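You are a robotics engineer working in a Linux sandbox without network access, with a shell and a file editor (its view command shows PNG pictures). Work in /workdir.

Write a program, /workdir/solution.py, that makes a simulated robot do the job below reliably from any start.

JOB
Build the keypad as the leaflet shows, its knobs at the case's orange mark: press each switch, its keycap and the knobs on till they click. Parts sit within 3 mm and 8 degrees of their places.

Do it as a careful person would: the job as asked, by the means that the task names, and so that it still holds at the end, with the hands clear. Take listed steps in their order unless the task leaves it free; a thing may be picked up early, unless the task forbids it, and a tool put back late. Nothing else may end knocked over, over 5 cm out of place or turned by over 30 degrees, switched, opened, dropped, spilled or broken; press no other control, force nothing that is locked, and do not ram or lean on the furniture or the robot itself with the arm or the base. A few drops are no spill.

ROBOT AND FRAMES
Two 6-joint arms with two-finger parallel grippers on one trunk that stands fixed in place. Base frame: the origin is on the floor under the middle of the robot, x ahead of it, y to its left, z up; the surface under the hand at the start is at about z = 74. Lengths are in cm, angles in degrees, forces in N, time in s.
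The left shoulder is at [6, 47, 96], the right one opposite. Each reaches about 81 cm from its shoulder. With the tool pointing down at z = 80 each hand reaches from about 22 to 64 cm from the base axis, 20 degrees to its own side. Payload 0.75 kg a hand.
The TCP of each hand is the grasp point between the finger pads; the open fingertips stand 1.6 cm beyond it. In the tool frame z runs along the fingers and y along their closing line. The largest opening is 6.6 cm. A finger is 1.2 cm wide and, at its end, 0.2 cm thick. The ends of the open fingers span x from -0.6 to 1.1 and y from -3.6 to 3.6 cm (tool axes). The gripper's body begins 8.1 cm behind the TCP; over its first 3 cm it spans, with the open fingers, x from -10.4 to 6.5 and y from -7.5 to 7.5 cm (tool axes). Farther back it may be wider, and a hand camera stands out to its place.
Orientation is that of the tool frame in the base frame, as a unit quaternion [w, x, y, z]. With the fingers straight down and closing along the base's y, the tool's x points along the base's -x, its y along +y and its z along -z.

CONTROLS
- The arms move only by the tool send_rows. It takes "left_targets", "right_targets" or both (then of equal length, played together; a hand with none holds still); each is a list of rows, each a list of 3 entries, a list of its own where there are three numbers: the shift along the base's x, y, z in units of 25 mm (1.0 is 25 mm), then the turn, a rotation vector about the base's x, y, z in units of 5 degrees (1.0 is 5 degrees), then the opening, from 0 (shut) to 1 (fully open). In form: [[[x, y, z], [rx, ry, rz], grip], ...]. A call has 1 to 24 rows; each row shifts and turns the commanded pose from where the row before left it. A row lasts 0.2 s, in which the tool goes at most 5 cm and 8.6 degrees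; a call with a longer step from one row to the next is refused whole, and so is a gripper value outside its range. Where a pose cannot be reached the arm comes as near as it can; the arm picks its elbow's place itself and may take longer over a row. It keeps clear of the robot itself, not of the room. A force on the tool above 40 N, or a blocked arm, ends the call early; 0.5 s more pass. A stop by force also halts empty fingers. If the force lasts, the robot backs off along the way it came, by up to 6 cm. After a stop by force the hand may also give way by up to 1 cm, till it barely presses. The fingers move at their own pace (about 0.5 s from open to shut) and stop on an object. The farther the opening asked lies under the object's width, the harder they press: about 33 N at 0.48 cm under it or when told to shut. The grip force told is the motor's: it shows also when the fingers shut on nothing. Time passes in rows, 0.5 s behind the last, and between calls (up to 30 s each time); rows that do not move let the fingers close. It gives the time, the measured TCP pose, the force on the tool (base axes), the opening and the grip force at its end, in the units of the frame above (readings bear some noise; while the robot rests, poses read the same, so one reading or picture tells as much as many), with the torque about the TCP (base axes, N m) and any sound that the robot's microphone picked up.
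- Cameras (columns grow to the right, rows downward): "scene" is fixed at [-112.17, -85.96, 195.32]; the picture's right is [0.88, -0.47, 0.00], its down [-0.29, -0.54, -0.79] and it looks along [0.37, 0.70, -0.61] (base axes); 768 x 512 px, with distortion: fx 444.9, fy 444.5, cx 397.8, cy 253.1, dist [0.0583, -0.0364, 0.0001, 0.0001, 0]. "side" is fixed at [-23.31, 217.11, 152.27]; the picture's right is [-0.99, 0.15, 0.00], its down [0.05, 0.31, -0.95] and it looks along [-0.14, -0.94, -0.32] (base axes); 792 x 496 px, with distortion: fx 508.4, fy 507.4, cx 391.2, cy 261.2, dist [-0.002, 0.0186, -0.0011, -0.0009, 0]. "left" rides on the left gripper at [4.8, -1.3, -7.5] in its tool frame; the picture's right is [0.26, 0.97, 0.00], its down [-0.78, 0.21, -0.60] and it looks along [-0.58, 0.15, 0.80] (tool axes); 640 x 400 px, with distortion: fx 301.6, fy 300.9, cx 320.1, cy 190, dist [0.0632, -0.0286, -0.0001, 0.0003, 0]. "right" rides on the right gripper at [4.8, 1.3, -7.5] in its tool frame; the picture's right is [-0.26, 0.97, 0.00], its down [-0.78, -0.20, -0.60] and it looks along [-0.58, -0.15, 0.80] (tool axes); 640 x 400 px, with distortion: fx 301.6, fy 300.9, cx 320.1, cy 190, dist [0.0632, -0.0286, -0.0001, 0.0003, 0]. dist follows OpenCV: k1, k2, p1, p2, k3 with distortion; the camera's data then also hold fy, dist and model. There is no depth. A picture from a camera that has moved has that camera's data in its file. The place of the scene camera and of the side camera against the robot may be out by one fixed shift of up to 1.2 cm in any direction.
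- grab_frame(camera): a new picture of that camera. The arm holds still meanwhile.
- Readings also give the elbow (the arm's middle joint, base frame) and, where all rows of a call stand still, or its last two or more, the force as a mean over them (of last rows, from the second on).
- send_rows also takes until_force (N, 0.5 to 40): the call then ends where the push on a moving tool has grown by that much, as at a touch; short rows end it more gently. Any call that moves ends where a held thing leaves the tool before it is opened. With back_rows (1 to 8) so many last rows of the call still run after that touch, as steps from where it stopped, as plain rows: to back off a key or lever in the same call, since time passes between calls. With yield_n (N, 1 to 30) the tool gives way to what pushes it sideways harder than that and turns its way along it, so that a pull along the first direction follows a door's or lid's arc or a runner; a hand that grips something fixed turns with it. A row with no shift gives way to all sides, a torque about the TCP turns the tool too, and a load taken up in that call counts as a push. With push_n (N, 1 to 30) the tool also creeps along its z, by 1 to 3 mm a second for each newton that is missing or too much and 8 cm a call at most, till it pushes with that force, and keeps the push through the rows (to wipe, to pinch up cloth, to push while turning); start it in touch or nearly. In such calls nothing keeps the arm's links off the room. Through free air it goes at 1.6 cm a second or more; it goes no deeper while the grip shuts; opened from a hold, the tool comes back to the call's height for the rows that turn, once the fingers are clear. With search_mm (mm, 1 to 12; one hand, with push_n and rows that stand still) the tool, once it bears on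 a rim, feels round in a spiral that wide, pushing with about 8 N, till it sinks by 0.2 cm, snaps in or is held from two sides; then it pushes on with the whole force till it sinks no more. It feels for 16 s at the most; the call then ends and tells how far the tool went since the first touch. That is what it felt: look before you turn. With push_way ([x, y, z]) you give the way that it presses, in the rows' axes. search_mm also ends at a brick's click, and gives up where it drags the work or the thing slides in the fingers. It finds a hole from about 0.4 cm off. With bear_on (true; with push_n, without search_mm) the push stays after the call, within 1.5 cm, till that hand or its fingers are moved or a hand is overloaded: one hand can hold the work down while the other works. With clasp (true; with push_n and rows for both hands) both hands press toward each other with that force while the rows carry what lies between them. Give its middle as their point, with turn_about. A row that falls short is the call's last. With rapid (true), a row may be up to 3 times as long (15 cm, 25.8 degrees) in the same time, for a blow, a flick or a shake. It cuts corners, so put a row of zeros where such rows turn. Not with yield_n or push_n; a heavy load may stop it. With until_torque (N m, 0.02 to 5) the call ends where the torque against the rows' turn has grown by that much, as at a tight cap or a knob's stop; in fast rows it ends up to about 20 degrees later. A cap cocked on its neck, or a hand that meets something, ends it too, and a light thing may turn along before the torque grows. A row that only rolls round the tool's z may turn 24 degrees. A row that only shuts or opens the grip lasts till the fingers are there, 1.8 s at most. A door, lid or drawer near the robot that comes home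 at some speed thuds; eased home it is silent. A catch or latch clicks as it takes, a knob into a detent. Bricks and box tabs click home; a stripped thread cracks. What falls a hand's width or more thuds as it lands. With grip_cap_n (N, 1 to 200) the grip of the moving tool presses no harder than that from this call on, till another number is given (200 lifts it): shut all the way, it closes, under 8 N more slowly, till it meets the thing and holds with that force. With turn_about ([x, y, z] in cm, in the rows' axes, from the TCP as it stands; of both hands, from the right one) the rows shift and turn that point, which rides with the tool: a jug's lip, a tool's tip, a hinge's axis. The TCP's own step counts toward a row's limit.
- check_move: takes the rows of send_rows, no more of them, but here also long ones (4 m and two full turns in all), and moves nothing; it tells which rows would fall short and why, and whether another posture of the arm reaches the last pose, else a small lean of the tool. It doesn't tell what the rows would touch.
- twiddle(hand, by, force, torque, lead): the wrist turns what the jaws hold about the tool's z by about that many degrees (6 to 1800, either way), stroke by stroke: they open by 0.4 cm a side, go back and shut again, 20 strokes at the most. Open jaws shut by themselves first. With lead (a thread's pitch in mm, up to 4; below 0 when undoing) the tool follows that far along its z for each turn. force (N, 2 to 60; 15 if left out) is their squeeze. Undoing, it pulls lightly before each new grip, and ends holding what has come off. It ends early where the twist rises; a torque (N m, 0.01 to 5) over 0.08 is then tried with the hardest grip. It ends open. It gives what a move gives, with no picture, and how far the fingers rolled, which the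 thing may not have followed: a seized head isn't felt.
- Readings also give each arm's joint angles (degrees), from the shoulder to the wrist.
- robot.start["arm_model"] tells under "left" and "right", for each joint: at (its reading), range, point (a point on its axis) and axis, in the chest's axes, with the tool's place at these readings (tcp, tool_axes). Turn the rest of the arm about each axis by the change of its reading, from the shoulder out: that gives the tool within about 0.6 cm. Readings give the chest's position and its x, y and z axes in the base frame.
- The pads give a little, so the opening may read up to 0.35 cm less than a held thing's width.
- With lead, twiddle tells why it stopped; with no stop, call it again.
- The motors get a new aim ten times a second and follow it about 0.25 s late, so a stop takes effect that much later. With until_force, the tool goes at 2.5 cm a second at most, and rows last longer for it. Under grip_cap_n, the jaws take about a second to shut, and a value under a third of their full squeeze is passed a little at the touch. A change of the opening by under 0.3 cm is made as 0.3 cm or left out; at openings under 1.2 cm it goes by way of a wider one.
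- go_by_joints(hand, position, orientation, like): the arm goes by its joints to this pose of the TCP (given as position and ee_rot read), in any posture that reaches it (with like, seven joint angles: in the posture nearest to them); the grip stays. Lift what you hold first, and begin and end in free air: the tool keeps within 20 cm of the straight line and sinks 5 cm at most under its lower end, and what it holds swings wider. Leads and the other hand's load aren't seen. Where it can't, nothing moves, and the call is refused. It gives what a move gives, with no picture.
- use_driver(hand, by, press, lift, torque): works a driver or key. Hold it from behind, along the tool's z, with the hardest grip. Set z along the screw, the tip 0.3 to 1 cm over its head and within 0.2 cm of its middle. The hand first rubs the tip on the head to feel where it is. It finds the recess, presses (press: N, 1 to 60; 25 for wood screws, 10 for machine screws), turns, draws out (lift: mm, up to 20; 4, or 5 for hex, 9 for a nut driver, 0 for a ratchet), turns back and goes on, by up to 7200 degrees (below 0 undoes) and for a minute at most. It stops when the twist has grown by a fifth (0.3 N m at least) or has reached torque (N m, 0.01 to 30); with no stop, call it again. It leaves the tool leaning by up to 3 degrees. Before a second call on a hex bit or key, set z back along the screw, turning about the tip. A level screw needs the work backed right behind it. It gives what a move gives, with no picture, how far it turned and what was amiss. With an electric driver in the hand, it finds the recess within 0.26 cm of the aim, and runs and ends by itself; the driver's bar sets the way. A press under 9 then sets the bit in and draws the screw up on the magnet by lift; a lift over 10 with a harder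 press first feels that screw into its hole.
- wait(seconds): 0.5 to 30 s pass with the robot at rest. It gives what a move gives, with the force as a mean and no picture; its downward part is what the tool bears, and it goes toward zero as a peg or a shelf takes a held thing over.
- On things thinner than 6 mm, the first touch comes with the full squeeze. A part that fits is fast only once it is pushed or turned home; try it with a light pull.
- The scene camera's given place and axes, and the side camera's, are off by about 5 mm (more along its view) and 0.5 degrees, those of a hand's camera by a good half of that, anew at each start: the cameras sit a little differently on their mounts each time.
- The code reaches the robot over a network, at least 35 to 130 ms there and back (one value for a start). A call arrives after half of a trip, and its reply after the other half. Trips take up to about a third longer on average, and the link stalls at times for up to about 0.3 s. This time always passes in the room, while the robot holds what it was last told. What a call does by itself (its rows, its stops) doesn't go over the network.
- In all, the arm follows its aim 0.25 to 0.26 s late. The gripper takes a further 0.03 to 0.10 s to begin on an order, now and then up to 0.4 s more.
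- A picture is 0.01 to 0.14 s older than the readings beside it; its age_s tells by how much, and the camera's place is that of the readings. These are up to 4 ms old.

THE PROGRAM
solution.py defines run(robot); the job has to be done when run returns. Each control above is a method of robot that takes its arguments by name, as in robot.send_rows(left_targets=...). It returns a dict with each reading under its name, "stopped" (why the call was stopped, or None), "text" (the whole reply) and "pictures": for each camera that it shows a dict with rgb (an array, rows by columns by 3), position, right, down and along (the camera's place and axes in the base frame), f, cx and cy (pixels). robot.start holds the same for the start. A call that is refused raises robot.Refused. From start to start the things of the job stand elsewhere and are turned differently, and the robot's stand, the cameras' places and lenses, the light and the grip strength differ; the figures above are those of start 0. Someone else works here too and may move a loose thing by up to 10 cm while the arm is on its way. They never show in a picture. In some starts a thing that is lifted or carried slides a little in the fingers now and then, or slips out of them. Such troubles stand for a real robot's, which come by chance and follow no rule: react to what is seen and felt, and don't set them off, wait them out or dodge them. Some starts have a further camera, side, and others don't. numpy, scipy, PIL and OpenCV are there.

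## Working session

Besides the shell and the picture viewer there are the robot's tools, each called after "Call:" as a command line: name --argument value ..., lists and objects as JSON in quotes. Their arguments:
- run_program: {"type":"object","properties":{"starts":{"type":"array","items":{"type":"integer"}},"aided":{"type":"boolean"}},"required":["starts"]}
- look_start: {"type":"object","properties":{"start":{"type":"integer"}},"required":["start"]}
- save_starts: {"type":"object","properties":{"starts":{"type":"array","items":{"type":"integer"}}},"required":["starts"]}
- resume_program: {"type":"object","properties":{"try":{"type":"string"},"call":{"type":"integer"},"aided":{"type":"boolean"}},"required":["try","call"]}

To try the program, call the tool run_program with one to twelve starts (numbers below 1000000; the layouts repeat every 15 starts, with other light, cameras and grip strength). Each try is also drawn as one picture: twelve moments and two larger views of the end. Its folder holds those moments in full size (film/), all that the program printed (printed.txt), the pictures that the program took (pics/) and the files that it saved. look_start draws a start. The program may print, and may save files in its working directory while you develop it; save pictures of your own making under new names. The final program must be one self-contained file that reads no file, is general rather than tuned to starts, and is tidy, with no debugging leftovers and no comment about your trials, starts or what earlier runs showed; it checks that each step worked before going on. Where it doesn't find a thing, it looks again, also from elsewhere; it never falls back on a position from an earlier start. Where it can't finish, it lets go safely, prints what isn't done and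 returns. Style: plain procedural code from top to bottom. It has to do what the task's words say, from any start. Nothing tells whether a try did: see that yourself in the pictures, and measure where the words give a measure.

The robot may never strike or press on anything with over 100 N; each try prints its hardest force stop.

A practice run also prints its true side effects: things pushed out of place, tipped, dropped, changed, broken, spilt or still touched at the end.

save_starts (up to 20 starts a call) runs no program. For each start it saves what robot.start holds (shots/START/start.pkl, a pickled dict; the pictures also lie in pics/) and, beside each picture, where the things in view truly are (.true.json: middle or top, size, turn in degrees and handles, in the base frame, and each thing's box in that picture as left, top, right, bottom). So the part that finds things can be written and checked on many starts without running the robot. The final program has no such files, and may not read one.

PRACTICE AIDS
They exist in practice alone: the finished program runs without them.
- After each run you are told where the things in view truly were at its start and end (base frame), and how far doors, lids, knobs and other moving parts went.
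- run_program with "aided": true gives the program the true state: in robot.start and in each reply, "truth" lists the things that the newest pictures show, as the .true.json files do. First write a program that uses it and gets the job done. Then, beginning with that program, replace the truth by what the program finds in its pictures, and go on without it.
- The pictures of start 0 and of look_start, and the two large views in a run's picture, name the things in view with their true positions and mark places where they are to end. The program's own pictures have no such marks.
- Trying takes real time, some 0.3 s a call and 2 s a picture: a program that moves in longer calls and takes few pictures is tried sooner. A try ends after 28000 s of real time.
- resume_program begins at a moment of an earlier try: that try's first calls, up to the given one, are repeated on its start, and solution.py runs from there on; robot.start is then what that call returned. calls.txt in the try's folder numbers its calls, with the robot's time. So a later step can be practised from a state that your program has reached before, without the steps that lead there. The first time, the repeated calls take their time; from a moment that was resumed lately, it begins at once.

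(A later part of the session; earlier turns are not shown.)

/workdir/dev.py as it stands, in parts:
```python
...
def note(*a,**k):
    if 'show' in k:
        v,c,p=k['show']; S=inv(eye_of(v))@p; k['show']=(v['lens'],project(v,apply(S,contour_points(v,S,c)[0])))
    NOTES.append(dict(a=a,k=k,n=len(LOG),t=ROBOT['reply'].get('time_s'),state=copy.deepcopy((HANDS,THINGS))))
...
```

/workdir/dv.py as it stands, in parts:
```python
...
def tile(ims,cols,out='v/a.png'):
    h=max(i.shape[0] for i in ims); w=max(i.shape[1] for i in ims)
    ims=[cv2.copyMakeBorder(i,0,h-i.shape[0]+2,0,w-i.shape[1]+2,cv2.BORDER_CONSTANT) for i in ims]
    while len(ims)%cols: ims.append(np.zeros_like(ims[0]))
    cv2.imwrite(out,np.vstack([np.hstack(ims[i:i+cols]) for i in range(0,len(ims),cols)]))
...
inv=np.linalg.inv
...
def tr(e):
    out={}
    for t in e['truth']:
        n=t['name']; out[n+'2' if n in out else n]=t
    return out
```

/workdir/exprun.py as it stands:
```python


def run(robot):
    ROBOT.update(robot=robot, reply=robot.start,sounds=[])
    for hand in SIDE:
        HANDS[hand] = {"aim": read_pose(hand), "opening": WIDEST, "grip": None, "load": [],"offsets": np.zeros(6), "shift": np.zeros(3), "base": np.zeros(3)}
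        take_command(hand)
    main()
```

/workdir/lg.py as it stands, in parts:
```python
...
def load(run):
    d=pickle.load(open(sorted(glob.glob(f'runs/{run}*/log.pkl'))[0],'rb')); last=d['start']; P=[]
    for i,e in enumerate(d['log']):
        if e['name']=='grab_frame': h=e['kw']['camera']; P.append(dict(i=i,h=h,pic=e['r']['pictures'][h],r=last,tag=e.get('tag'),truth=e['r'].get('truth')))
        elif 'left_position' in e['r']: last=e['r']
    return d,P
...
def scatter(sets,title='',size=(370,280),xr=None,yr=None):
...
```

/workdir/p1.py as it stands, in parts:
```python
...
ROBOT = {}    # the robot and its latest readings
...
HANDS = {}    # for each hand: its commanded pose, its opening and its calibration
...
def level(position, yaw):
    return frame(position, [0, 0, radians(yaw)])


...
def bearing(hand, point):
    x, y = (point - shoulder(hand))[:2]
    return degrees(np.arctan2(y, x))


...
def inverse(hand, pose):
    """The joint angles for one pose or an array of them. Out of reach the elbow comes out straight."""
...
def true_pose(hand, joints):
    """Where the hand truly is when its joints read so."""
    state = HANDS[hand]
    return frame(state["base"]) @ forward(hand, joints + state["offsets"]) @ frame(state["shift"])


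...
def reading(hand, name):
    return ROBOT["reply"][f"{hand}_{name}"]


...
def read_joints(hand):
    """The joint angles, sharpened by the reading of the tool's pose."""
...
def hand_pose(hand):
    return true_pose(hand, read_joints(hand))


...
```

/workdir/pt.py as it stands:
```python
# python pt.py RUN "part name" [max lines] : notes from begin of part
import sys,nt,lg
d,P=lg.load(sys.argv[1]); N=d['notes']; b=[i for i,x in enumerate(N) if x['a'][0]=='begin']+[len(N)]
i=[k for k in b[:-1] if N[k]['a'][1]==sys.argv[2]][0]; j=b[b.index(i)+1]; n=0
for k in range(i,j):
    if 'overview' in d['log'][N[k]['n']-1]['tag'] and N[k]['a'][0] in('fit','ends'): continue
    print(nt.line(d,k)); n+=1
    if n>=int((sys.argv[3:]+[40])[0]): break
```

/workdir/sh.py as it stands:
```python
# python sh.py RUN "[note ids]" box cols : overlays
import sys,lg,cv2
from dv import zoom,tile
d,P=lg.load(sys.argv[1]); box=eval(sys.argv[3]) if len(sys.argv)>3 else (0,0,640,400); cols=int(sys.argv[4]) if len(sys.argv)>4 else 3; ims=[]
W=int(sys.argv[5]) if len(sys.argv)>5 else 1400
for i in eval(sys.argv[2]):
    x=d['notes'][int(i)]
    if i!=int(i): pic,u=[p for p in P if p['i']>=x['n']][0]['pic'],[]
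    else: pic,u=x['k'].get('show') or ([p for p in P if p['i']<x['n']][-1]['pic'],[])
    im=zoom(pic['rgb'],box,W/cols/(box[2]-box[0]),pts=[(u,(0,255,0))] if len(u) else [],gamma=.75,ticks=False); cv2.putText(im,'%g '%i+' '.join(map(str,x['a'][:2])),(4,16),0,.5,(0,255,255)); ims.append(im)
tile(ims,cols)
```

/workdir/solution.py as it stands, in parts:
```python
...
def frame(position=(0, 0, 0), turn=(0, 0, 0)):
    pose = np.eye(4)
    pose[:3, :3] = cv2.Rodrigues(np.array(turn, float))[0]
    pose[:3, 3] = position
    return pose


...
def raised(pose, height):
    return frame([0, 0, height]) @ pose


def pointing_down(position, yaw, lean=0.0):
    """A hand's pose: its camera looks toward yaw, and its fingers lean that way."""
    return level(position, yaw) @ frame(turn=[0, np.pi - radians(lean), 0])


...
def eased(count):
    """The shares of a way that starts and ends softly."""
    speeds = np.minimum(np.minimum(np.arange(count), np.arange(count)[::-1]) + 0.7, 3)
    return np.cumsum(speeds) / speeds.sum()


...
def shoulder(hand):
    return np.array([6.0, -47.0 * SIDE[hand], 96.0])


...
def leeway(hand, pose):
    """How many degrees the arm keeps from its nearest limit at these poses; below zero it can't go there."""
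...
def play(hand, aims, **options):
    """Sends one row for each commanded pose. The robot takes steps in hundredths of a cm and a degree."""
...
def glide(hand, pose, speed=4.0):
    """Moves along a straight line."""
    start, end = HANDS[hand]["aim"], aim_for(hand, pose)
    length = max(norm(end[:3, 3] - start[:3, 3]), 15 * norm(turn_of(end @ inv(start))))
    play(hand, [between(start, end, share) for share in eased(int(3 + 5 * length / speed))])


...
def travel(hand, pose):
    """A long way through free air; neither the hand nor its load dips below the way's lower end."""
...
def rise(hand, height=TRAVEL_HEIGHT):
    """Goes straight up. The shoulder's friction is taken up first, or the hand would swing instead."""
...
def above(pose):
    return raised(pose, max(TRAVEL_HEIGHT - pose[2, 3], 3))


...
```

```bash
cd /workdir && python sh.py 030_start30 "[270,272,275]" "(170,40,470,300)" 3 1300; cp v/a.png v/b.png; python sh.py 030_start37 "[177,180,182,198]" "(170,40,470,300)" 4 1400; python nt.py 030_start37 "EVENT|TROUB|plan|grip|held|sunk|pressed|slide" 0 175; for s in 30 31 32 33 34; do python nt.py 030_start$s "truth.*(cap|knob)|sunk|pressed.*(cap|knob)" | awk '{$1="";$2="";print}' | sed 's/case \[[^]]*\] [-0-9]* //' | tail -n +8 | head -30 > /tmp/o$s; done; cat /tmp/o31 /tmp/o32
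```

```text
#18 c88 slide 87.11 left [-15.17 -13.77 96.00] [green cap] 
#21 c101 grip green cap width=1.72 lean=-3.00
#22 c103 held green cap n=42 sup=1.00 d=[0.03 -0.01 0.05 0.10 -0.20 -0.13]
#23 c109 held green cap n=42 sup=1.00 d=[-0.01 0.01 -0.01 0.06 0.11 -0.18]
#25 c119 sunk 5 at=[-0.04 -0.02 -0.04] f=[-6.20 8.50 24.30]
#27 c124 slide 112.09 left [-15.17 -13.77 96.00] [] 
#32 c152 EVENT set_fingers None stopped in row 1 (left hand): the force on the tool passed its limit at 54 N (the readings are from after the stop); the commanded pose is now the measured one 
#33 c152 TROUBLE the left hand was stopped 
#34 c153 EVENT rise None stopped in row 14 (left hand): the arm was blocked; the commanded pose is now the measured one 
#35 c153 TROUBLE the left hand was stopped 
#36 c154 EVENT rise None stopped in row 14 (left hand): the arm was blocked; the commanded pose is now the measured one 
#37 c154 TROUBLE the left hand was stopped 
#38 c156 slide 111.88 left [-15.13 -13.91 96.00] [] 
#40 c161 TROUBLE the case isn't where it was 
#58 c208 slide 111.59 left [-12.62 -15.82 96.00] [] 
#61 c221 grip case width=6.16 lean=0.00
#62 c223 held case n=165 sup=0.98 d=[-0.01 0.01 -0.06 0.94 -0.06 0.10]
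#64 c231 slide 2.69 left [-1.27 1.43 24.00] [] 
#65 c231 plan board 0.01 left 
#68 c243 grip board width=3.94 lean=0.00
#69 c245 held board n=334 sup=1.00 d=[-0.04 -0.02 -0.00 -1.08 -0.04 0.13]
#70 c251 held board n=334 sup=1.00 d=[0.01 -0.00 0.00 -0.25 0.07 -0.01]
#76 c283 sunk 6 at=[-0.03 0.10 -0.05] f=[-0.80 4.20 13.00]
#81 c289 plan plate 0.00 left 
#84 c301 grip plate width=3.94 lean=0.00
#85 c303 held plate n=353 sup=0.84 d=[0.00 -0.03 0.07 0.84 0.17 0.15]
#86 c309 held plate n=352 sup=0.83 d=[0.02 -0.02 -0.03 -0.29 -0.45 -0.15]
#89 c324 sunk 8 at=[0.02 -0.02 0.07] f=[-9.90 14.90 26.20]
#94 c330 plan red switch 17.02 right 
#97 c344 grip red switch width=1.44 lean=45.00
#98 c346 held red switch n=40 sup=0.60 d=[-0.02 0.02 0.03 -0.20 0.26 -0.01]
#99 c352 held red switch n=41 sup=0.54 d=[0.13 0.03 0.02 -0.21 -0.09 0.03]
#102 c365 sunk 7 at=[-0.16 -0.03 0.09] f=[-5.60 -9.00 13.70]
#108 c390 EVENT push snap None 
#109 c390 pressed red switch [snap] fz=[10 14 17] f=[-13.90 17.30 17.10] at=[-0.12 -0.00 -0.19]
#114 c395 plan yellow switch 2.96 left 
#118 c414 grip yellow switch width=1.44 lean=-24.00
#119 c416 held yellow switch n=57 sup=0.77 d=[-0.01 0.04 0.02 -0.55 -0.09 0.02]
#120 c422 held yellow switch n=57 sup=0.84 d=[0.00 0.01 -0.01 -0.23 -0.43 0.26]
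#123 c432 sunk 5 at=[-0.07 0.08 0.12] f=[-4.80 4.70 14.10]
#129 c454 EVENT push snap None 
#130 c454 pressed yellow switch [snap] fz=[11 14 17] f=[-2.30 3.40 17.30] at=[-0.03 0.10 -0.09]
#135 c459 plan green switch 7.49 right 
#139 c480 grip green switch width=1.44 lean=-33.00
#140 c482 held green switch n=57 sup=0.58 d=[-0.01 -0.02 0.02 0.19 -0.17 0.34]
#141 c488 held green switch n=57 sup=0.68 d=[0.02 -0.00 0.02 0.11 -0.16 0.33]
#144 c498 sunk 5 at=[-0.06 -0.21 0.26] f=[-0.10 4.30 8.60]
#150 c521 EVENT push snap None 
#151 c521 pressed green switch [snap] fz=[10 13] f=[-6.20 8.00 13.00] at=[0.03 -0.06 -0.15]
#156 c526 plan blue switch 5.14 left 
#159 c538 grip blue switch width=1.44 lean=33.00
#160 c540 held blue switch n=43 sup=0.79 d=[-0.02 -0.03 0.02 0.72 0.03 0.17]
#161 c546 held blue switch n=43 sup=0.58 d=[0.02 -0.02 -0.00 0.46 -0.08 0.21]
#165 c564 sunk 6 at=[-0.13 -0.00 0.01] f=[-7.30 11.70 17.60]
#166 c565 EVENT set_fingers None stopped in row 1 (left hand): the force on the tool passed its limit at 40 N (the readings are from after the stop); the commanded pose is now the measured one 
#167 c565 TROUBLE the left hand was stopped 
#170 c583 EVENT push snap None 
#171 c583 pressed blue switch [snap] fz=[12 12 17] f=[-8.90 12.90 17.00] at=[-0.08 -0.07 -0.08]
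  sunk 5 at=[-0.01 0.02 -0.00] f=[-1.70 -5.20 13.50]
  truth red cap [-7.42 -0.06 76.90 78.00] yaw -90 tilt 0
  sunk 5 at=[0.02 0.06 0.09] f=[-5.50 -11.80 11.50]
  truth yellow cap [-5.16 -0.02 77.00 78.10] yaw -90 tilt 0
  pressed yellow cap [snap] fz=[10 12] f=[-7.30 -9.30 12.50] at=[0.06 0.06 -0.07]
  truth yellow cap [-5.16 -0.02 76.90 78.00] yaw -90 tilt 0
  sunk 5 at=[-0.07 0.09 0.07] f=[0.70 0.00 11.60]
  truth green cap [-2.97 -0.05 76.90 78.00] yaw 0 tilt 0
  sunk 5 at=[-0.04 0.06 0.02] f=[-2.80 -4.10 14.40]
  truth blue cap [-0.85 -0.01 76.90 78.00] yaw 90 tilt 0
  sunk 5 at=[-0.03 0.05 -0.05] f=[-5.80 -6.80 14.80]
  truth purple cap [1.41 0.02 76.90 78.00] yaw -90 tilt 0
  sunk 7 at=[0.02 -0.00 -0.21] f=[4.20 4.00 13.40]
  truth inner knob [4.39 -0.06 76.40 78.00] yaw -74 tilt 0 [22.51 -5.48 74.00 75.60] yaw 74 tilt 0
  sunk 7 at=[0.04 0.07 -0.08] f=[-3.20 -4.40 14.00]
  truth outer knob [4.39 -0.06 76.40 78.00] yaw -74 tilt 0 [7.36 -0.01 76.40 78.00] yaw -2 tilt 0
  sunk 4 at=[0.04 -0.13 0.17] f=[-1.10 -0.40 12.30]
  truth red cap [-7.39 -0.06 77.00 78.10] yaw 0 tilt 0
  pressed red cap [snap] fz=[11 12] f=[-9.70 -13.80 12.30] at=[0.01 -0.11 -0.08]
  truth red cap [-7.39 -0.06 76.90 78.00] yaw 0 tilt 0
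  sunk 4 at=[0.04 -0.02 0.06] f=[1.60 1.80 13.10]
  truth yellow cap [-5.19 -0.04 76.90 78.00] yaw -180 tilt 0
  sunk 5 at=[0.09 -0.08 -0.01] f=[0.70 -1.80 12.30]
  truth green cap [-2.98 -0.02 76.90 78.00] yaw 90 tilt 0
  sunk 4 at=[0.05 -0.07 0.11] f=[-4.00 -6.70 11.70]
  truth blue cap [-0.78 -0.00 77.00 78.10] yaw -89 tilt 0
  pressed blue cap [snap] fz=[9 12] f=[-2.70 -6.70 12.40] at=[-0.03 -0.09 -0.05]
  truth blue cap [-0.86 -0.07 76.90 78.00] yaw -89 tilt 0
  sunk 4 at=[-0.00 -0.03 -0.00] f=[3.10 1.60 11.60]
  truth purple cap [1.42 0.02 76.90 78.00] yaw -180 tilt 0
  sunk 7 at=[-0.03 -0.04 -0.12] f=[1.10 -0.30 11.00]
  truth inner knob [-15.19 -4.92 74.00 75.60] yaw 98 tilt 0 [4.47 -0.04 76.40 78.00] yaw -11 tilt 0
  sunk 7 at=[0.04 -0.10 0.06] f=[-1.30 -7.00 12.70]
  truth outer knob [7.45 -0.01 76.40 78.00] yaw 179 tilt 0 [4.47 -0.04 76.40 78.00] yaw -11 tilt 0
```

View /workdir/v/b.png

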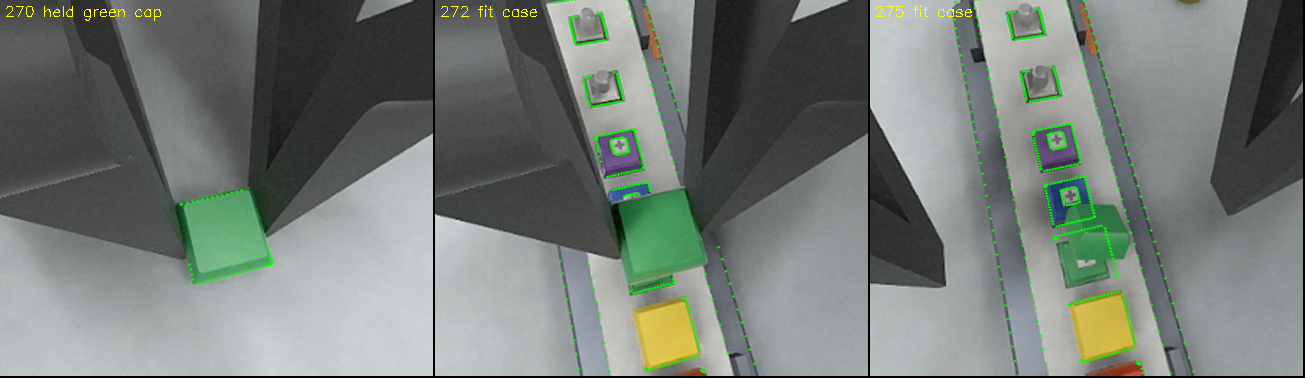

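View /workdir/v/a.png

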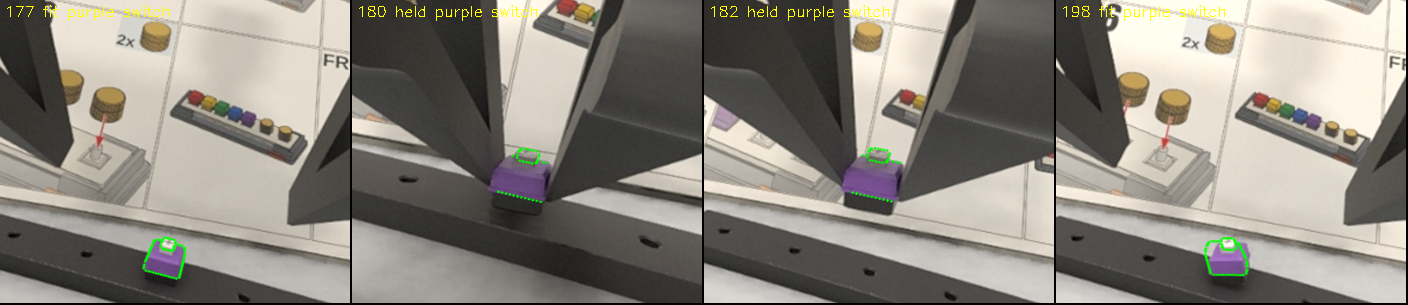

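```bash
cd /workdir && cat > tr.py <<'E'
# python tr.py RUN hand a b [thing] : hand track in the thing's seat frame
from off import *
d,P=lg.load(sys.argv[1]); h=sys.argv[2]; a,b=int(sys.argv[3]),int(sys.argv[4])
H,T=[x for x in d['notes'] if x['n']<=a][-1]['state']; HANDS.update(H); F=T['case']['pose']@T[sys.argv[5]]['seat'] if len(sys.argv)>5 else np.eye(4)
if len(sys.argv)>6: F=T[sys.argv[5]]['pose']
for i in range(a,b):
    e=d['log'][i-1]
    if 'left_position' not in e['r']: continue
    ROBOT['reply']=e['r']; A=true_pose(h,inverse(h,e['cmd'][h]))
    print(i,e['tag'][1],(inv(F)@hand_pose(h))[:3,3],'aim',(inv(F)@A)[:3,3],'F',np.round(F[:3,:3].T@reading(h,'ft_force')),reading(h,'gripper_width'),np.round(degrees(read_joints(h)),1),e['r'].get('heard') or '')
E
python tr.py 030_start30 right 981 992 "green cap"; python tr.py 030_start33 left 679 690 "green cap";  python tr.py 030_start37 left 130 157 case; python nt.py 030_start37 . 27 41
```

```text
981 steer [ 0.17 -0.04  1.12] aim [0.04 0.17 1.41] F [0. 6. 4.] 1.71 [53.  57.8 59.6 19.9 65.7 84.4] 
982 steer [ 0.17 -0.1   0.72] aim [0.05 0.19 1.09] F [ 0. -2.  3.] 1.71 [53.  58.2 59.6 19.9 65.5 84.3] 
983 steer [ 0.17 -0.1   0.33] aim [0.05 0.22 0.79] F [  1. -16.   4.] 1.71 [53.  58.7 59.6 20.  65.1 84.2] 
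984 steer [ 0.12 -0.    0.29] aim [0.05 0.25 0.49] F [ 0. -3.  8.] 1.71 [53.  58.7 59.6 20.2 64.8 84. ] 
985 steer [0.1  0.02 0.29] aim [0.06 0.25 0.19] F [ 2. -6.  9.] 1.71 [53.  58.7 59.5 20.2 64.8 83.9] 
986 set_fingers [ 0.15 -0.25 -0.5 ] aim [0.06 0.25 0.19] F [  2. -18.   2.] 2.69 [53.  59.6 59.5 20.2 64.9 83.9] 
987 rise [ 0.08 -0.28  6.32] aim [0.01 0.61 9.41] F [ 0. -4. -7.] 2.69 [53.1 53.9 56.2 18.9 74.1 87.3] 
988 set_fingers [ 0.04 -0.24  6.47] aim [0.01 0.61 9.41] F [0. 6. 2.] 6.61 [53.1 53.8 56.2 19.  74.1 87.2] 
989 glide [0.07 0.2  5.36] aim [0.16 0.37 5.69] F [-1.  6.  6.] 6.61 [53.  54.4 57.2 19.2 71.  86. ] 
990 look_from [0.08 0.17 5.32] aim [0.16 0.37 5.69] F [-0.  6.  4.] 6.61 [53.  54.4 57.3 19.3 71.  86. ] 
679 steer [-0.25 -0.07  1.48] aim [-0.47 -0.41  2.03] F [3. 6. 4.] 1.71 [-52.8  55.2  73.2 -56.4  40.8 100.3] 
680 steer [-0.27 -0.1   1.21] aim [-0.45 -0.37  1.73] F [2. 2. 5.] 1.71 [-52.9  55.5  73.2 -56.8  40.5 100.9] 
681 steer [-0.28 -0.1   1.12] aim [-0.42 -0.31  1.58] F [1. 3. 4.] 1.71 [-52.9  55.6  73.2 -56.9  40.4 101. ] 
682 steer [-0.32 -0.13  0.94] aim [-0.42 -0.29  1.28] F [0. 1. 4.] 1.71 [-52.9  55.8  73.2 -57.4  40.2 101.6] 
683 steer [-0.39 -0.2   0.93] aim [-0.39 -0.26  0.99] F [ 0. -0.  6.] 1.71 [-52.9  55.9  73.3 -58.1  40.  102.3] 
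684 steer [-0.46 -0.24  0.93] aim [-0.37 -0.2   0.69] F [3. 3. 9.] 1.71 [-52.9  56.   73.4 -58.6  39.8 102.7] 
685 set_fingers [-0.47 -0.25  0.95] aim [-0.37 -0.2   0.69] F [-0. -1. -0.] 2.72 [-52.9  55.9  73.4 -58.7  39.8 102.8] 
686 rise [-0.24 -0.2   6.03] aim [-0.8  -0.95  9.34] F [-0.  0. -8.] 2.72 [-52.8  50.2  72.4 -51.5  44.3  93.6] 
687 set_fingers [-0.28 -0.25  6.21] aim [-0.8  -0.95  9.34] F [-0. -2. -7.] 6.59 [-52.8  50.   72.3 -51.4  44.3  93.6] 
688 rise [-0.13 -0.17  6.27] aim [-0.59 -0.76  9.42] F [-2. -4. -8.] 6.59 [-52.8  49.8  72.2 -50.4  44.7  92.4] 
689 travel [ 4.29 -0.03  6.96] aim [ 4.19 -0.36  9.48] F [ -8. -15.  -6.] 6.59 [-48.1  45.9  78.  -51.   47.2  96.7] 
130 glide [-0.15 -0.19  3.69] aim [-0.07 -0.34  4.04] F [-1.  0.  4.] 6.59 [-33.8  58.8  56.4   0.4  62.8  59.5] 
131 steer [ 0.03 -0.12  2.61] aim [ 0.11 -0.21  2.73] F [-3. -4.  4.] 6.59 [-33.7  59.5  57.3   0.5  61.2  59.5] 
132 steer [0.12 0.02 1.47] aim [ 0.16 -0.14  1.71] F [-2. -4.  5.] 6.59 [-33.7  60.3  58.1   0.5  59.5  59.5] 
133 steer [0.21 0.13 0.93] aim [ 0.17 -0.14  1.27] F [2. 4. 5.] 6.59 [-33.7  60.8  58.3   0.5  59.   59.5] 
134 steer [0.29 0.23 0.46] aim [ 0.15 -0.17  1.02] F [5. 8. 5.] 6.59 [-33.7  61.3  58.3   0.5  58.9  59.5] 
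135 steer [0.32 0.22 0.34] aim [ 0.1  -0.24  0.94] F [ 5. 10.  4.] 6.59 [-33.6  61.4  58.3   0.5  58.8  59.5] 
136 rise [0.59 0.51 2.06] aim [-0.19 -0.62  5.14] F [ 2.  1. -8.] 6.59 [-33.5  59.6  58.1   0.4  61.8  59.8] 
137 glide [0.45 0.39 2.4 ] aim [-0.07 -0.34  4.04] F [ 8. 11. -1.] 6.59 [-33.6  59.6  57.4   0.4  62.5  59.7] 
138 steer [ 0.14 -0.13  2.62] aim [-0.25 -0.54  3.22] F [10. 16.  5.] 6.59 [-33.6  60.   56.3   0.4  62.5  59.7] 
139 steer [-0.05 -0.38  1.35] aim [-0.29 -0.51  1.64] F [ 1. -1.  5.] 6.59 [-33.6  61.4  56.2   0.4  60.5  59.7] 
140 steer [-0.06 -0.36  1.18] aim [-0.25 -0.4   0.97] F [ 2.  3. 13.] 6.59 [-33.6  61.5  56.2   0.3  60.3  59.8] 
141 steer [-0.08 -0.39  1.17] aim [-0.21 -0.3   0.27] F [-3. -5. 23.] 6.59 [-33.6  61.5  56.4   0.3  60.   60. ] 
142 steer [-0.09 -0.4   1.18] aim [-0.17 -0.18 -0.52] F [-1. -2. 30.] 6.59 [-33.6  61.1  57.    0.3  59.2  60.1] 
143 steer [-0.1  -0.42  1.17] aim [-0.12 -0.06 -1.31] F [ 2. -1. 39.] 6.59 [-33.6  60.9  57.5   0.3  58.6  60.1] 
144 rise [ 0.11 -0.04  1.99] aim [-0.59 -1.23  5.18] F [ 0.  1. -8.] 6.59 [-33.6  60.1  57.2   0.2  60.8  60.3] 
145 glide [0.46 0.44 2.02] aim [-0.07 -0.34  4.04] F [ 1.  2. -4.] 6.59 [-33.6  60.2  57.2   0.5  62.5  59.7] 
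146 steer [0.34 0.28 2.19] aim [-0.2  -0.46  3.6 ] F [ 2.  3. -0.] 6.59 [-33.7  60.1  56.9   0.5  62.5  59.7] 
147 steer [ 0.09 -0.1   2.05] aim [-0.26 -0.49  2.45] F [4. 6. 4.] 6.59 [-33.7  60.4  56.6   0.5  61.5  59.7] 
148 steer [ 0.02 -0.19  1.19] aim [-0.24 -0.4   1.08] F [-2. -6. 15.] 6.59 [-33.7  61.3  56.6   0.6  60.3  59.8] 
149 steer [-0.   -0.2   1.18] aim [-0.19 -0.28  0.37] F [-2. -6. 22.] 6.59 [-33.7  61.3  56.8   0.6  60.1  59.9] 
150 steer [-0.02 -0.23  1.17] aim [-0.14 -0.14 -0.43] F [ 2. -0. 32.] 6.59 [-33.7  61.   57.3   0.6  59.3  60.1] 
151 steer [-0.03 -0.25  1.16] aim [-0.07 -0.   -1.22] F [ 2.  2. 39.] 6.59 [-33.7  60.9  57.5   0.6  59.   60.2] 
152 set_fingers [-0.15 -0.48  1.29] aim [-0.07 -0.   -1.22] F [ -6. -14.   4.] 5.89 [-33.7  60.8  57.4   0.6  58.6  59.2] 
153 rise [0.5  1.17 2.63] aim [-0.62 -1.3  12.33] F [-2. -3. -6.] 2.96 [-33.9  60.8  54.8   0.2  67.5  59.9] 
154 rise [1.01 1.95 4.59] aim [ 0.06  0.4  12.26] F [-2. -4. -4.] 2.96 [-33.9  60.7  51.3   0.1  75.6  59.9] 
155 rise [1.24 2.29 7.24] aim [ 0.61  1.26 12.22] F [ -8. -10. -25.] 2.96 [-33.9  60.4  47.    0.1  83.4  59.9] 
156 recover [1.48 2.62 6.88] aim [ 0.61  1.26 12.22] F [ 4.  8. -7.] 2.96 [-33.9  60.9  46.9   0.1  84.2  59.9] 
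#27 c124 slide 112.09 left [-15.17 -13.77 96.00] [] 
#28 c129 fit case True n=164 sup=0.99 moved=[-0.03 0.14 0.08] yaw=-0.21
#29 c135 descend left 0 miss=[0.18 -0.19 0.04]
#30 c143 descend left 1 miss=[-0.45 0.25 -0.79]
#31 c151 descend left 2 miss=[-0.28 0.18 -0.79]
#32 c152 EVENT set_fingers None stopped in row 1 (left hand): the force on the tool passed its limit at 54 N (the readings are from after the stop); the commanded pose is now the measured one 
#33 c152 TROUBLE the left hand was stopped 
#34 c153 EVENT rise None stopped in row 14 (left hand): the arm was blocked; the commanded pose is now the measured one 
#35 c153 TROUBLE the left hand was stopped 
#36 c154 EVENT rise None stopped in row 14 (left hand): the arm was blocked; the commanded pose is now the measured one 
#37 c154 TROUBLE the left hand was stopped 
#38 c156 slide 111.88 left [-15.13 -13.91 96.00] [] 
#39 c161 fit case False n=166 sup=0.10 moved=[-0.02 -0.09 0.00] yaw=-4.42
#40 c161 TROUBLE the case isn't where it was 
```

```bash
cd /workdir && cat > mkn.py <<'E'
# caches notes (no pictures) of runs
import glob,pickle,os
def notes(prefixes):
    for r in prefixes:
        for f in sorted(glob.glob(f'runs/{r}*/')):
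            c=f'/tmp/notes_{f[5:-1]}.pkl'
            if not os.path.exists(c):
                if not os.path.exists(f+'log.pkl'): continue
                d=pickle.load(open(f+'log.pkl','rb'))
                for x in d['notes']: x['k'].pop('show',None)
                for e in d['log']: e['r'].pop('pictures',None)
                d['start'].pop('pictures',None); pickle.dump(d,open(c,'wb'))
            yield f[5:-1],pickle.load(open(c,'rb'))
E
cat > ds.py <<'E'
from off import *
from mkn import notes
M=[];Hd=[]
for r,d in notes(sys.argv[1:]):
    for x in d['notes']:
        tag=d['log'][x['n']-1]['tag']
        if x['a'][0]=='descend':
            h=x['a'][1]; p=np.array(d['log'][x['n']-1]['r'][h+'_position']); M.append([x['a'][2],*(level([0,0,0],-bearing(h,p))[:3,:3]@-x['k']['miss']),d['log'][x['n']-1]['r'][h+'_joint angles'][3]-11.2,h=='left'])
        if x['a'][0]=='held' and 'pick' not in tag and (norm(x['k']['d'][:3])>.1 or x['k']['sup']<.55): print(r,x['n'],x['a'],x['k'])
M=np.array(M)
for nm,m in [(f'try{a}',M[:,0]==a) for a in range(4)]+[(f'elb{a}',(M[:,0]==0)&(M[:,4]>=a)&(M[:,4]<b)) for a,b in((0,40),(40,50),(50,60),(60,70),(70,80),(80,140))]+[('left',(M[:,0]==0)&(M[:,5]==1))]:
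    if m.any(): print(nm,m.sum(),'mean',M[m,1:4].mean(0),'sd',M[m,1:4].std(0),'lat',np.percentile(np.hypot(M[m,1],M[m,2]),[50,90,100]))
E
python ds.py 030
```

```text
030_start30 174 ('held', 'plate') {'n': 338, 'sup': np.float64(0.7958579881656804), 'd': array([ 0.04, -0.  ,  0.17, -0.79, -0.22, -0.18])}
030_start31 187 ('held', 'plate') {'n': 307, 'sup': np.float64(0.8241042345276873), 'd': array([ 0.07, -0.  ,  0.16, -0.47, -0.54, -0.02])}
030_start33 194 ('held', 'plate') {'n': 325, 'sup': np.float64(0.6553846153846153), 'd': array([-0.01,  0.07,  0.14,  0.83, -0.05, -0.11])}
030_start34 477 ('held', 'blue switch') {'n': 55, 'sup': np.float64(0.5454545454545454), 'd': array([-0.01, -0.  ,  0.02, -0.02,  0.38, -0.01])}
030_start37 352 ('held', 'red switch') {'n': 41, 'sup': np.float64(0.5365853658536586), 'd': array([ 0.13,  0.03,  0.02, -0.21, -0.09,  0.03])}
030_start37 612 ('held', 'purple switch') {'n': 39, 'sup': np.float64(0.38461538461538464), 'd': array([ 0.06, -0.03,  0.03,  0.53,  0.1 ,  0.11])}
try0 199 mean [-0.09  0.01 -0.04] sd [0.09 0.04 0.08] lat [0.11 0.2  0.32]
try1 60 mean [ 0.19 -0.01 -0.03] sd [0.12 0.05 0.13] lat [0.2  0.32 0.52]
try2 39 mean [ 0.14 -0.   -0.03] sd [0.09 0.03 0.16] lat [0.14 0.25 0.33]
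try3 15 mean [-0.01 -0.02 -0.09] sd [0.09 0.03 0.09] lat [0.07 0.16 0.19]
elb0 23 mean [-0.05 -0.01 -0.07] sd [0.11 0.06 0.12] lat [0.11 0.19 0.25]
elb40 53 mean [-0.11  0.02 -0.05] sd [0.09 0.04 0.09] lat [0.13 0.2  0.32]
elb50 57 mean [-0.08  0.   -0.02] sd [0.07 0.04 0.07] lat [0.08 0.17 0.27]
elb60 30 mean [-0.11 -0.   -0.06] sd [0.07 0.03 0.08] lat [0.12 0.2  0.22]
elb70 18 mean [-0.05  0.02 -0.01] sd [0.16 0.04 0.06] lat [0.12 0.29 0.32]
elb80 18 mean [-0.08  0.01 -0.03] sd [0.09 0.04 0.08] lat [0.1  0.17 0.29]
left 45 mean [-0.06  0.01 -0.05] sd [0.11 0.04 0.1 ] lat [0.1  0.21 0.29]
```

```bash
cd /workdir && cat > t27.py <<'E'
from off import *
from mkn import notes
R=[];S=[]
for r,d in notes(sys.argv[1:]):
    L=d['log']
    for x in d['notes']:
        if x['a'][0]=='descend' and x['a'][2]==0:
            h=x['a'][1]; HANDS.update(x['state'][0]); n=x['n']; a=n
            while L[a-1]['tag'][1]=='steer': a-=1
            ROBOT['reply']=L[n-1]['r']; goal=hand_pose(h)[:3,3]+x['k']['miss']; B=level([0,0,0],-bearing(h,goal))[:3,:3]; row=[]; q0=None
            for i in range(a,n+1):
                ROBOT['reply']=L[i-1]['r']; q=degrees(read_joints(h)); c=degrees(inverse(h,L[i-1]['cmd'][h])); row.append(np.r_[B@(hand_pose(h)[:3,3]-goal),(c-q)[[1,2,4]]])
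                if q0 is not None: S.append([(c-q0)[[1,2,4]],(q-q0)[[1,2,4]],(c-c0)[[1,2,4]]])
                q0,c0=q,c
            R.append(row)
for k in range(8):
    M=np.array([r[k] for r in R if len(r)>k]); print(k,len(M),M.mean(0),M.std(0))
S=np.array(S)
tile([lg.scatter([(S[:,0,j],S[:,1,j])],n,(460,380),(-1.2,1),(-.8,1) if j<2 else (-1.2,.3)) for j,n in enumerate(('shoulder','elbow','wrist'))],3)
E
python t27.py 030
```

```text
0 199 [ 0.19 -0.02  3.29 -0.35 -0.07 -0.19] [0.17 0.11 0.21 0.21 0.44 0.29]
1 199 [ 0.09 -0.01  2.02 -0.36 -0.02 -0.23] [0.09 0.06 0.11 0.19 0.4  0.26]
2 199 [ 0.03 -0.01  1.2  -0.34 -0.05 -0.23] [0.07 0.05 0.11 0.17 0.36 0.26]
3 199 [-0.02 -0.    0.61 -0.36 -0.1  -0.23] [0.09 0.04 0.12 0.17 0.35 0.24]
4 198 [-0.04  0.    0.26 -0.36 -0.16 -0.2 ] [0.1  0.04 0.11 0.17 0.32 0.24]
5 189 [-0.07  0.    0.03 -0.37 -0.24 -0.17] [0.1  0.04 0.1  0.17 0.33 0.24]
6 63 [-0.04  0.   -0.07 -0.35 -0.2  -0.19] [0.1  0.04 0.1  0.17 0.31 0.22]
7 3 [ 0.13 -0.05 -0.07 -0.61  0.14 -0.35] [0.07 0.06 0.08 0.12 0.01 0.19]
```

View /workdir/v/a.png

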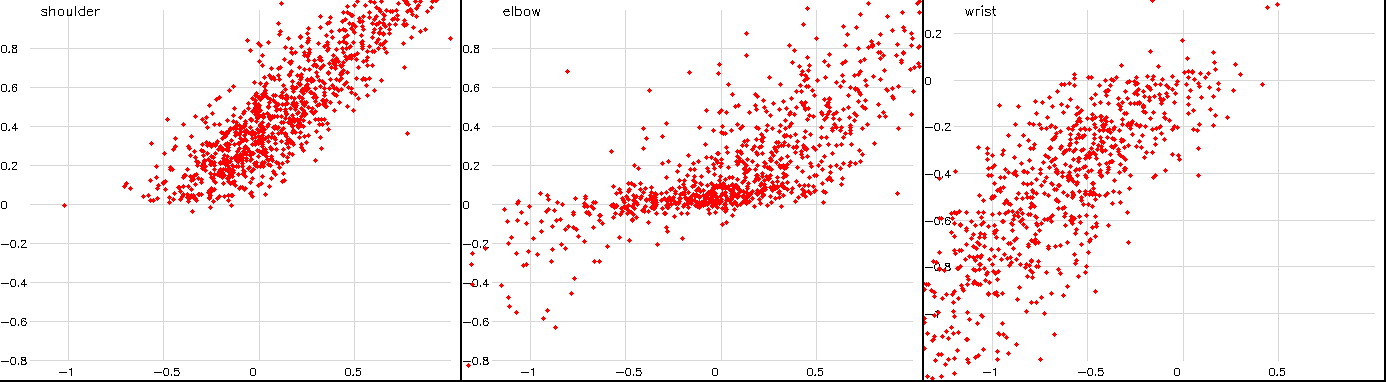

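```bash
cd /workdir && cat > exp.py <<'E'
def plain(h,goal,gain=.5,n=6,gaps=(2.7,1.8,.9,0),ff=0):
    out=level([0,0,0],bearing(h,goal))[:3,0]
    for gap in gaps:
        miss=goal+[0,0,gap]-hand_pose(h)[:3,3]
        shift=np.r_[gain*miss[:2],min(miss[2],0)]+ff*out; s=HANDS[h]['aim']
        play(h,[frame(shift*x)@s for x in eased(n)]); yield gap
V={'s.9':dict(),'s.9n3':dict(n=3),'s.9n12':dict(n=12),'s.6':dict(gaps=(3,2.4,1.8,1.2,.6,0)),'s.6n2':dict(n=2,gaps=(3,2.4,1.8,1.2,.6,0)),'s1.3':dict(gaps=(3.9,2.6,1.3,0),gain=.6)}
def main():
    h='right'; rng=np.random.default_rng(int(abs(reading(h,'position')[0])*100))
    for k in range(14):
        while True:
            p=np.array([*(shoulder(h)[:2]+rng.uniform(48,66)*np.array([1,-.05])),77.5]); lean=rng.choice([0,-12,-25]); P=pointing_down(p,rng.uniform(110,150),lean)
            if min(leeway(h,P),leeway(h,raised(P,9)))>1 and degrees(inverse(h,P)[2])<80: break
        for name,kw in V.items():
            g=kw.get('gaps',(2.7,1.8))
            rise(h); travel(h,above(P)); glide(h,raised(P,2*g[0]-g[1]))
            note('d',name,e=[level([0,0,0],-bearing(h,p))[:3,:3]@(hand_pose(h)[:3,3]-p-[0,0,gap]) for gap in plain(h,p,**kw)],q=degrees(read_joints(h)))


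E
cat > t25.py <<'E'
from mkn import notes
import sys,numpy as np,collections
np.set_printoptions(precision=1,suppress=True,linewidth=200); D=collections.defaultdict(list)
for r,d in notes(sys.argv[1:]):
    for x in d['notes']:
        if x['a'][0]=='d': D[x['a'][1]].append(x['k']['e'])
for k,v in D.items():
    v=np.array(v)[:,-3:]*10; print(k,len(v),'r',v[...,0].mean(0),v[...,0].std(0),'t',v[...,1].std(0),'z',v[...,2].mean(0),v[...,2].std(0),'max',abs(v[:,-1]).max(0))
E
cat p?.py exp.py exprun.py dev.py > solution.py
```

```text
(no output)
```

Call:
run_program --starts '[2,37]' --aided true

```text
start 2: the program crashed; ended at 0 s after 0 calls; force stops 0; side effects: none; picture: runs/031_start2/film.png
truly, at the start (base frame, cm): keypad case middle [45.5, 9.4, 75.1], turned 164.0 degrees; keypad board middle [39.2, 29.9, 76.7], turned -117.0 degrees; switch plate middle [46.3, 26.3, 76.0], turned -117.0 degrees; red key switch middle [62.4, -20.8, 75.6], turned -83.0 degrees; yellow key switch middle [61.2, -10.1, 75.6], turned -83.0 degrees; green key switch middle [62.8, -24.4, 75.6], turned -83.0 degrees; blue key switch middle [61.6, -13.7, 75.6], turned -83.0 degrees; purple key switch middle [62.0, -17.3, 75.6], turned -83.0 degrees; red keycap middle [46.4, -10.8, 74.5], turned 117.0 degrees; yellow keycap middle [40.6, -14.3, 74.5], turned 93.0 degrees; green keycap middle [55.0, -1.7, 74.5], turned 137.0 degrees; blue keycap middle [53.4, -34.9, 74.5], turned 6.0 degrees; purple keycap middle [52.7, -18.2, 74.5], turned -65.0 degrees; brass knob middle [47.4, -5.9, 74.8], turned -122.0 degrees; brass knob middle [29.5, -14.1, 74.8], turned 138.0 degrees; plate rest middle [42.8, 28.1, 74.9], turned -117.0 degrees
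truly, at the end (base frame, cm): keypad case middle [45.5, 9.4, 75.1], turned 164.0 degrees; keypad board middle [39.2, 29.9, 76.7], turned -117.0 degrees; switch plate middle [46.3, 26.3, 76.0], turned -117.0 degrees; red key switch middle [62.4, -20.8, 75.6], turned -83.0 degrees; yellow key switch middle [61.2, -10.1, 75.6], turned -83.0 degrees; green key switch middle [62.8, -24.4, 75.6], turned -83.0 degrees; blue key switch middle [61.6, -13.7, 75.6], turned -83.0 degrees; purple key switch middle [62.0, -17.3, 75.6], turned -83.0 degrees; red keycap middle [46.4, -10.8, 74.5], turned 117.0 degrees; yellow keycap middle [40.6, -14.3, 74.5], turned 93.0 degrees; green keycap middle [55.0, -1.7, 74.5], turned 137.0 degrees; blue keycap middle [53.4, -34.9, 74.5], turned 6.0 degrees; purple keycap middle [52.7, -18.2, 74.5], turned -65.0 degrees; brass knob middle [47.4, -5.9, 74.8], turned -122.0 degrees; brass knob middle [29.5, -14.1, 74.8], turned 138.0 degrees; plate rest middle [42.8, 28.1, 74.9], turned -117.0 degrees
Traceback (most recent call last):
  File "solution.py", line 1238, in <module>
    import sys,nt,lg
ModuleNotFoundError: No module named 'nt'

start 37: the program crashed; ended at 0 s after 0 calls; force stops 0; side effects: none; picture: runs/031_start37/film.png
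truly, at the start (base frame, cm): keypad case middle [51.0, 18.0, 75.1], turned 89.0 degrees; keypad board middle [46.5, 42.3, 76.7], turned -97.0 degrees; switch plate middle [54.4, 41.4, 76.0], turned -97.0 degrees; yellow key switch middle [59.2, 8.6, 75.6], turned -96.0 degrees; green key switch middle [57.7, -5.7, 75.6], turned -96.0 degrees; blue key switch middle [58.8, 5.0, 75.6], turned -96.0 degrees; red keycap middle [45.1, -2.9, 74.5], turned -95.0 degrees; yellow keycap middle [36.6, -9.8, 74.5], turned -40.0 degrees; green keycap middle [40.6, 4.8, 74.5], turned 72.0 degrees; blue keycap middle [53.4, -15.4, 74.5], turned 144.0 degrees; purple keycap middle [40.9, -6.4, 74.5], turned -128.0 degrees; brass knob middle [31.3, -3.7, 74.8], turned -163.0 degrees; brass knob middle [43.6, -10.5, 74.8], turned 12.0 degrees; switch holder middle [58.5, 1.4, 74.4], turned -96.0 degrees; leaflet middle [73.0, 3.6, 87.3], turned -88.0 degrees
truly, at the end (base frame, cm): keypad case middle [51.0, 18.0, 75.1], turned 89.0 degrees; keypad board middle [46.5, 42.3, 76.7], turned -97.0 degrees; switch plate middle [54.4, 41.4, 76.0], turned -97.0 degrees; yellow key switch middle [59.2, 8.6, 75.6], turned -96.0 degrees; green key switch middle [57.7, -5.7, 75.6], turned -96.0 degrees; blue key switch middle [58.8, 5.0, 75.6], turned -96.0 degrees; red keycap middle [45.1, -2.9, 74.5], turned -95.0 degrees; yellow keycap middle [36.6, -9.8, 74.5], turned -40.0 degrees; green keycap middle [40.6, 4.8, 74.5], turned 72.0 degrees; blue keycap middle [53.4, -15.4, 74.5], turned 144.0 degrees; purple keycap middle [40.9, -6.4, 74.5], turned -128.0 degrees; brass knob middle [31.3, -3.7, 74.8], turned -163.0 degrees; brass knob middle [43.6, -10.5, 74.8], turned 12.0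 degrees; switch holder middle [58.5, 1.4, 74.4], turned -96.0 degrees; leaflet middle [73.0, 3.6, 87.3], turned -88.0 degrees
Traceback (most recent call last):
  File "solution.py", line 1238, in <module>
    import sys,nt,lg
ModuleNotFoundError: No module named 'nt'
```

```bash
cd /workdir && python t25.py 031; sh mk
```

```text
(no output)
```

```bash
cd /workdir && mv pt.py part.py && cat mk && cat p[0-9].py exp.py exprun.py dev.py > solution.py && python -c "import solution"
```

```text
cat p[0-9].py dev.py > solution.py
```

Call:
run_program --starts '[2,37]' --aided true

```text
start 2: the program ran to its end; ended at 1235 s after 645 calls; force stops 0; side effects: none; picture: runs/032_start2/film.png
truly, at the start (base frame, cm): keypad case middle [45.5, 9.4, 75.1], turned 164.0 degrees; keypad board middle [39.2, 29.9, 76.7], turned -117.0 degrees; switch plate middle [46.3, 26.3, 76.0], turned -117.0 degrees; red key switch middle [62.4, -20.8, 75.6], turned -83.0 degrees; yellow key switch middle [61.2, -10.1, 75.6], turned -83.0 degrees; green key switch middle [62.8, -24.4, 75.6], turned -83.0 degrees; blue key switch middle [61.6, -13.7, 75.6], turned -83.0 degrees; purple key switch middle [62.0, -17.3, 75.6], turned -83.0 degrees; red keycap middle [46.4, -10.8, 74.5], turned 117.0 degrees; yellow keycap middle [40.6, -14.3, 74.5], turned 93.0 degrees; green keycap middle [55.0, -1.7, 74.5], turned 137.0 degrees; blue keycap middle [53.4, -34.9, 74.5], turned 6.0 degrees; purple keycap middle [52.7, -18.2, 74.5], turned -65.0 degrees; brass knob middle [47.4, -5.9, 74.8], turned -122.0 degrees; brass knob middle [29.5, -14.1, 74.8], turned 138.0 degrees; plate rest middle [42.8, 28.1, 74.9], turned -117.0 degrees
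truly, at the end (base frame, cm): keypad case middle [45.5, 9.4, 75.1], turned 164.0 degrees; keypad board middle [39.2, 29.9, 76.7], turned -117.0 degrees; switch plate middle [46.3, 26.3, 76.0], turned -117.0 degrees; red key switch middle [62.4, -20.8, 75.6], turned -83.0 degrees; yellow key switch middle [61.2, -10.1, 75.6], turned -83.0 degrees; green key switch middle [62.8, -24.4, 75.6], turned -83.0 degrees; blue key switch middle [61.6, -13.7, 75.6], turned -83.0 degrees; purple key switch middle [62.0, -17.3, 75.6], turned -83.0 degrees; red keycap middle [46.4, -10.8, 74.5], turned 117.0 degrees; yellow keycap middle [40.6, -14.3, 74.5], turned 93.0 degrees; green keycap middle [55.0, -1.7, 74.5], turned 137.0 degrees; blue keycap middle [53.4, -34.9, 74.5], turned 6.0 degrees; purple keycap middle [52.7, -18.2, 74.5], turned -65.0 degrees; brass knob middle [47.4, -5.9, 74.8], turned -122.0 degrees; brass knob middle [29.5, -14.1, 74.8], turned 138.0 degrees; switch holder middle [62.0, -17.3, 74.4], turned -83.0 degrees
[]

start 37: the program ran to its end; ended at 1251 s after 645 calls; force stops 0; side effects: none; picture: runs/032_start37/film.png
truly, at the start (base frame, cm): keypad case middle [51.0, 18.0, 75.1], turned 89.0 degrees; keypad board middle [46.5, 42.3, 76.7], turned -97.0 degrees; switch plate middle [54.4, 41.4, 76.0], turned -97.0 degrees; yellow key switch middle [59.2, 8.6, 75.6], turned -96.0 degrees; green key switch middle [57.7, -5.7, 75.6], turned -96.0 degrees; blue key switch middle [58.8, 5.0, 75.6], turned -96.0 degrees; red keycap middle [45.1, -2.9, 74.5], turned -95.0 degrees; yellow keycap middle [36.6, -9.8, 74.5], turned -40.0 degrees; green keycap middle [40.6, 4.8, 74.5], turned 72.0 degrees; blue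 keycap middle [53.4, -15.4, 74.5], turned 144.0 degrees; purple keycap middle [40.9, -6.4, 74.5], turned -128.0 degrees; brass knob middle [31.3, -3.7, 74.8], turned -163.0 degrees; brass knob middle [43.6, -10.5, 74.8], turned 12.0 degrees; switch holder middle [58.5, 1.4, 74.4], turned -96.0 degrees; leaflet middle [73.0, 3.6, 87.3], turned -88.0 degrees
truly, at the end (base frame, cm): keypad case middle [51.0, 18.0, 75.1], turned 89.0 degrees; keypad board middle [46.5, 42.3, 76.7], turned -97.0 degrees; switch plate middle [54.4, 41.4, 76.0], turned -97.0 degrees; yellow key switch middle [59.2, 8.6, 75.6], turned -96.0 degrees; green key switch middle [57.7, -5.7, 75.6], turned -96.0 degrees; blue key switch middle [58.8, 5.0, 75.6], turned -96.0 degrees; red keycap middle [45.1, -2.9, 74.5], turned -95.0 degrees; yellow keycap middle [36.6, -9.8, 74.5], turned -40.0 degrees; green keycap middle [40.6, 4.8, 74.5], turned 72.0 degrees; blue keycap middle [53.4, -15.4, 74.5], turned 144.0 degrees; purple keycap middle [40.9, -6.4, 74.5], turned -128.0 degrees; brass knob middle [31.3, -3.7, 74.8], turned -163.0 degrees; brass knob middle [43.6, -10.5, 74.8], turned 12.0 degrees
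[]
```

```bash
cd /workdir && python t25.py 032; sh mk
```

```text
s.9 28 r [ 0.4 -0.  -0.4] [0.6 0.6 0.6] t [0.4 0.4 0.3] z [-0.4  0.1 -0.5] [1.2 0.7 0.9] max [1.8 0.8 3. ]
s.9n3 28 r [ 0.5  0.1 -0.2] [0.5 0.5 0.6] t [0.4 0.3 0.3] z [-0.   0.1 -0.4] [0.7 0.7 0.6] max [1.8 0.8 1.5]
s.9n12 28 r [ 0.3 -0.1 -0.2] [0.5 0.6 0.5] t [0.4 0.4 0.3] z [-0.3 -0.  -0.1] [1.  1.  1.1] max [1.2 0.9 2.8]
s.6 28 r [-0.2 -0.3 -0.4] [0.6 0.6 0.6] t [0.4 0.4 0.4] z [-0.4 -0.2 -0. ] [1.  0.8 0.9] max [2.  1.4 2.1]
s.6n2 28 r [-0.2 -0.4 -0.6] [0.7 0.7 0.8] t [0.3 0.3 0.3] z [-0.2 -0.5 -0.3] [0.9 1.  1. ] max [2.7 0.9 2.3]
s1.3 28 r [ 0.3 -0.1 -0.3] [0.7 0.5 0.6] t [0.3 0.3 0.4] z [-0.2  0.2 -0.1] [0.9 0.8 0.9] max [1.6 1.  2.9]
```

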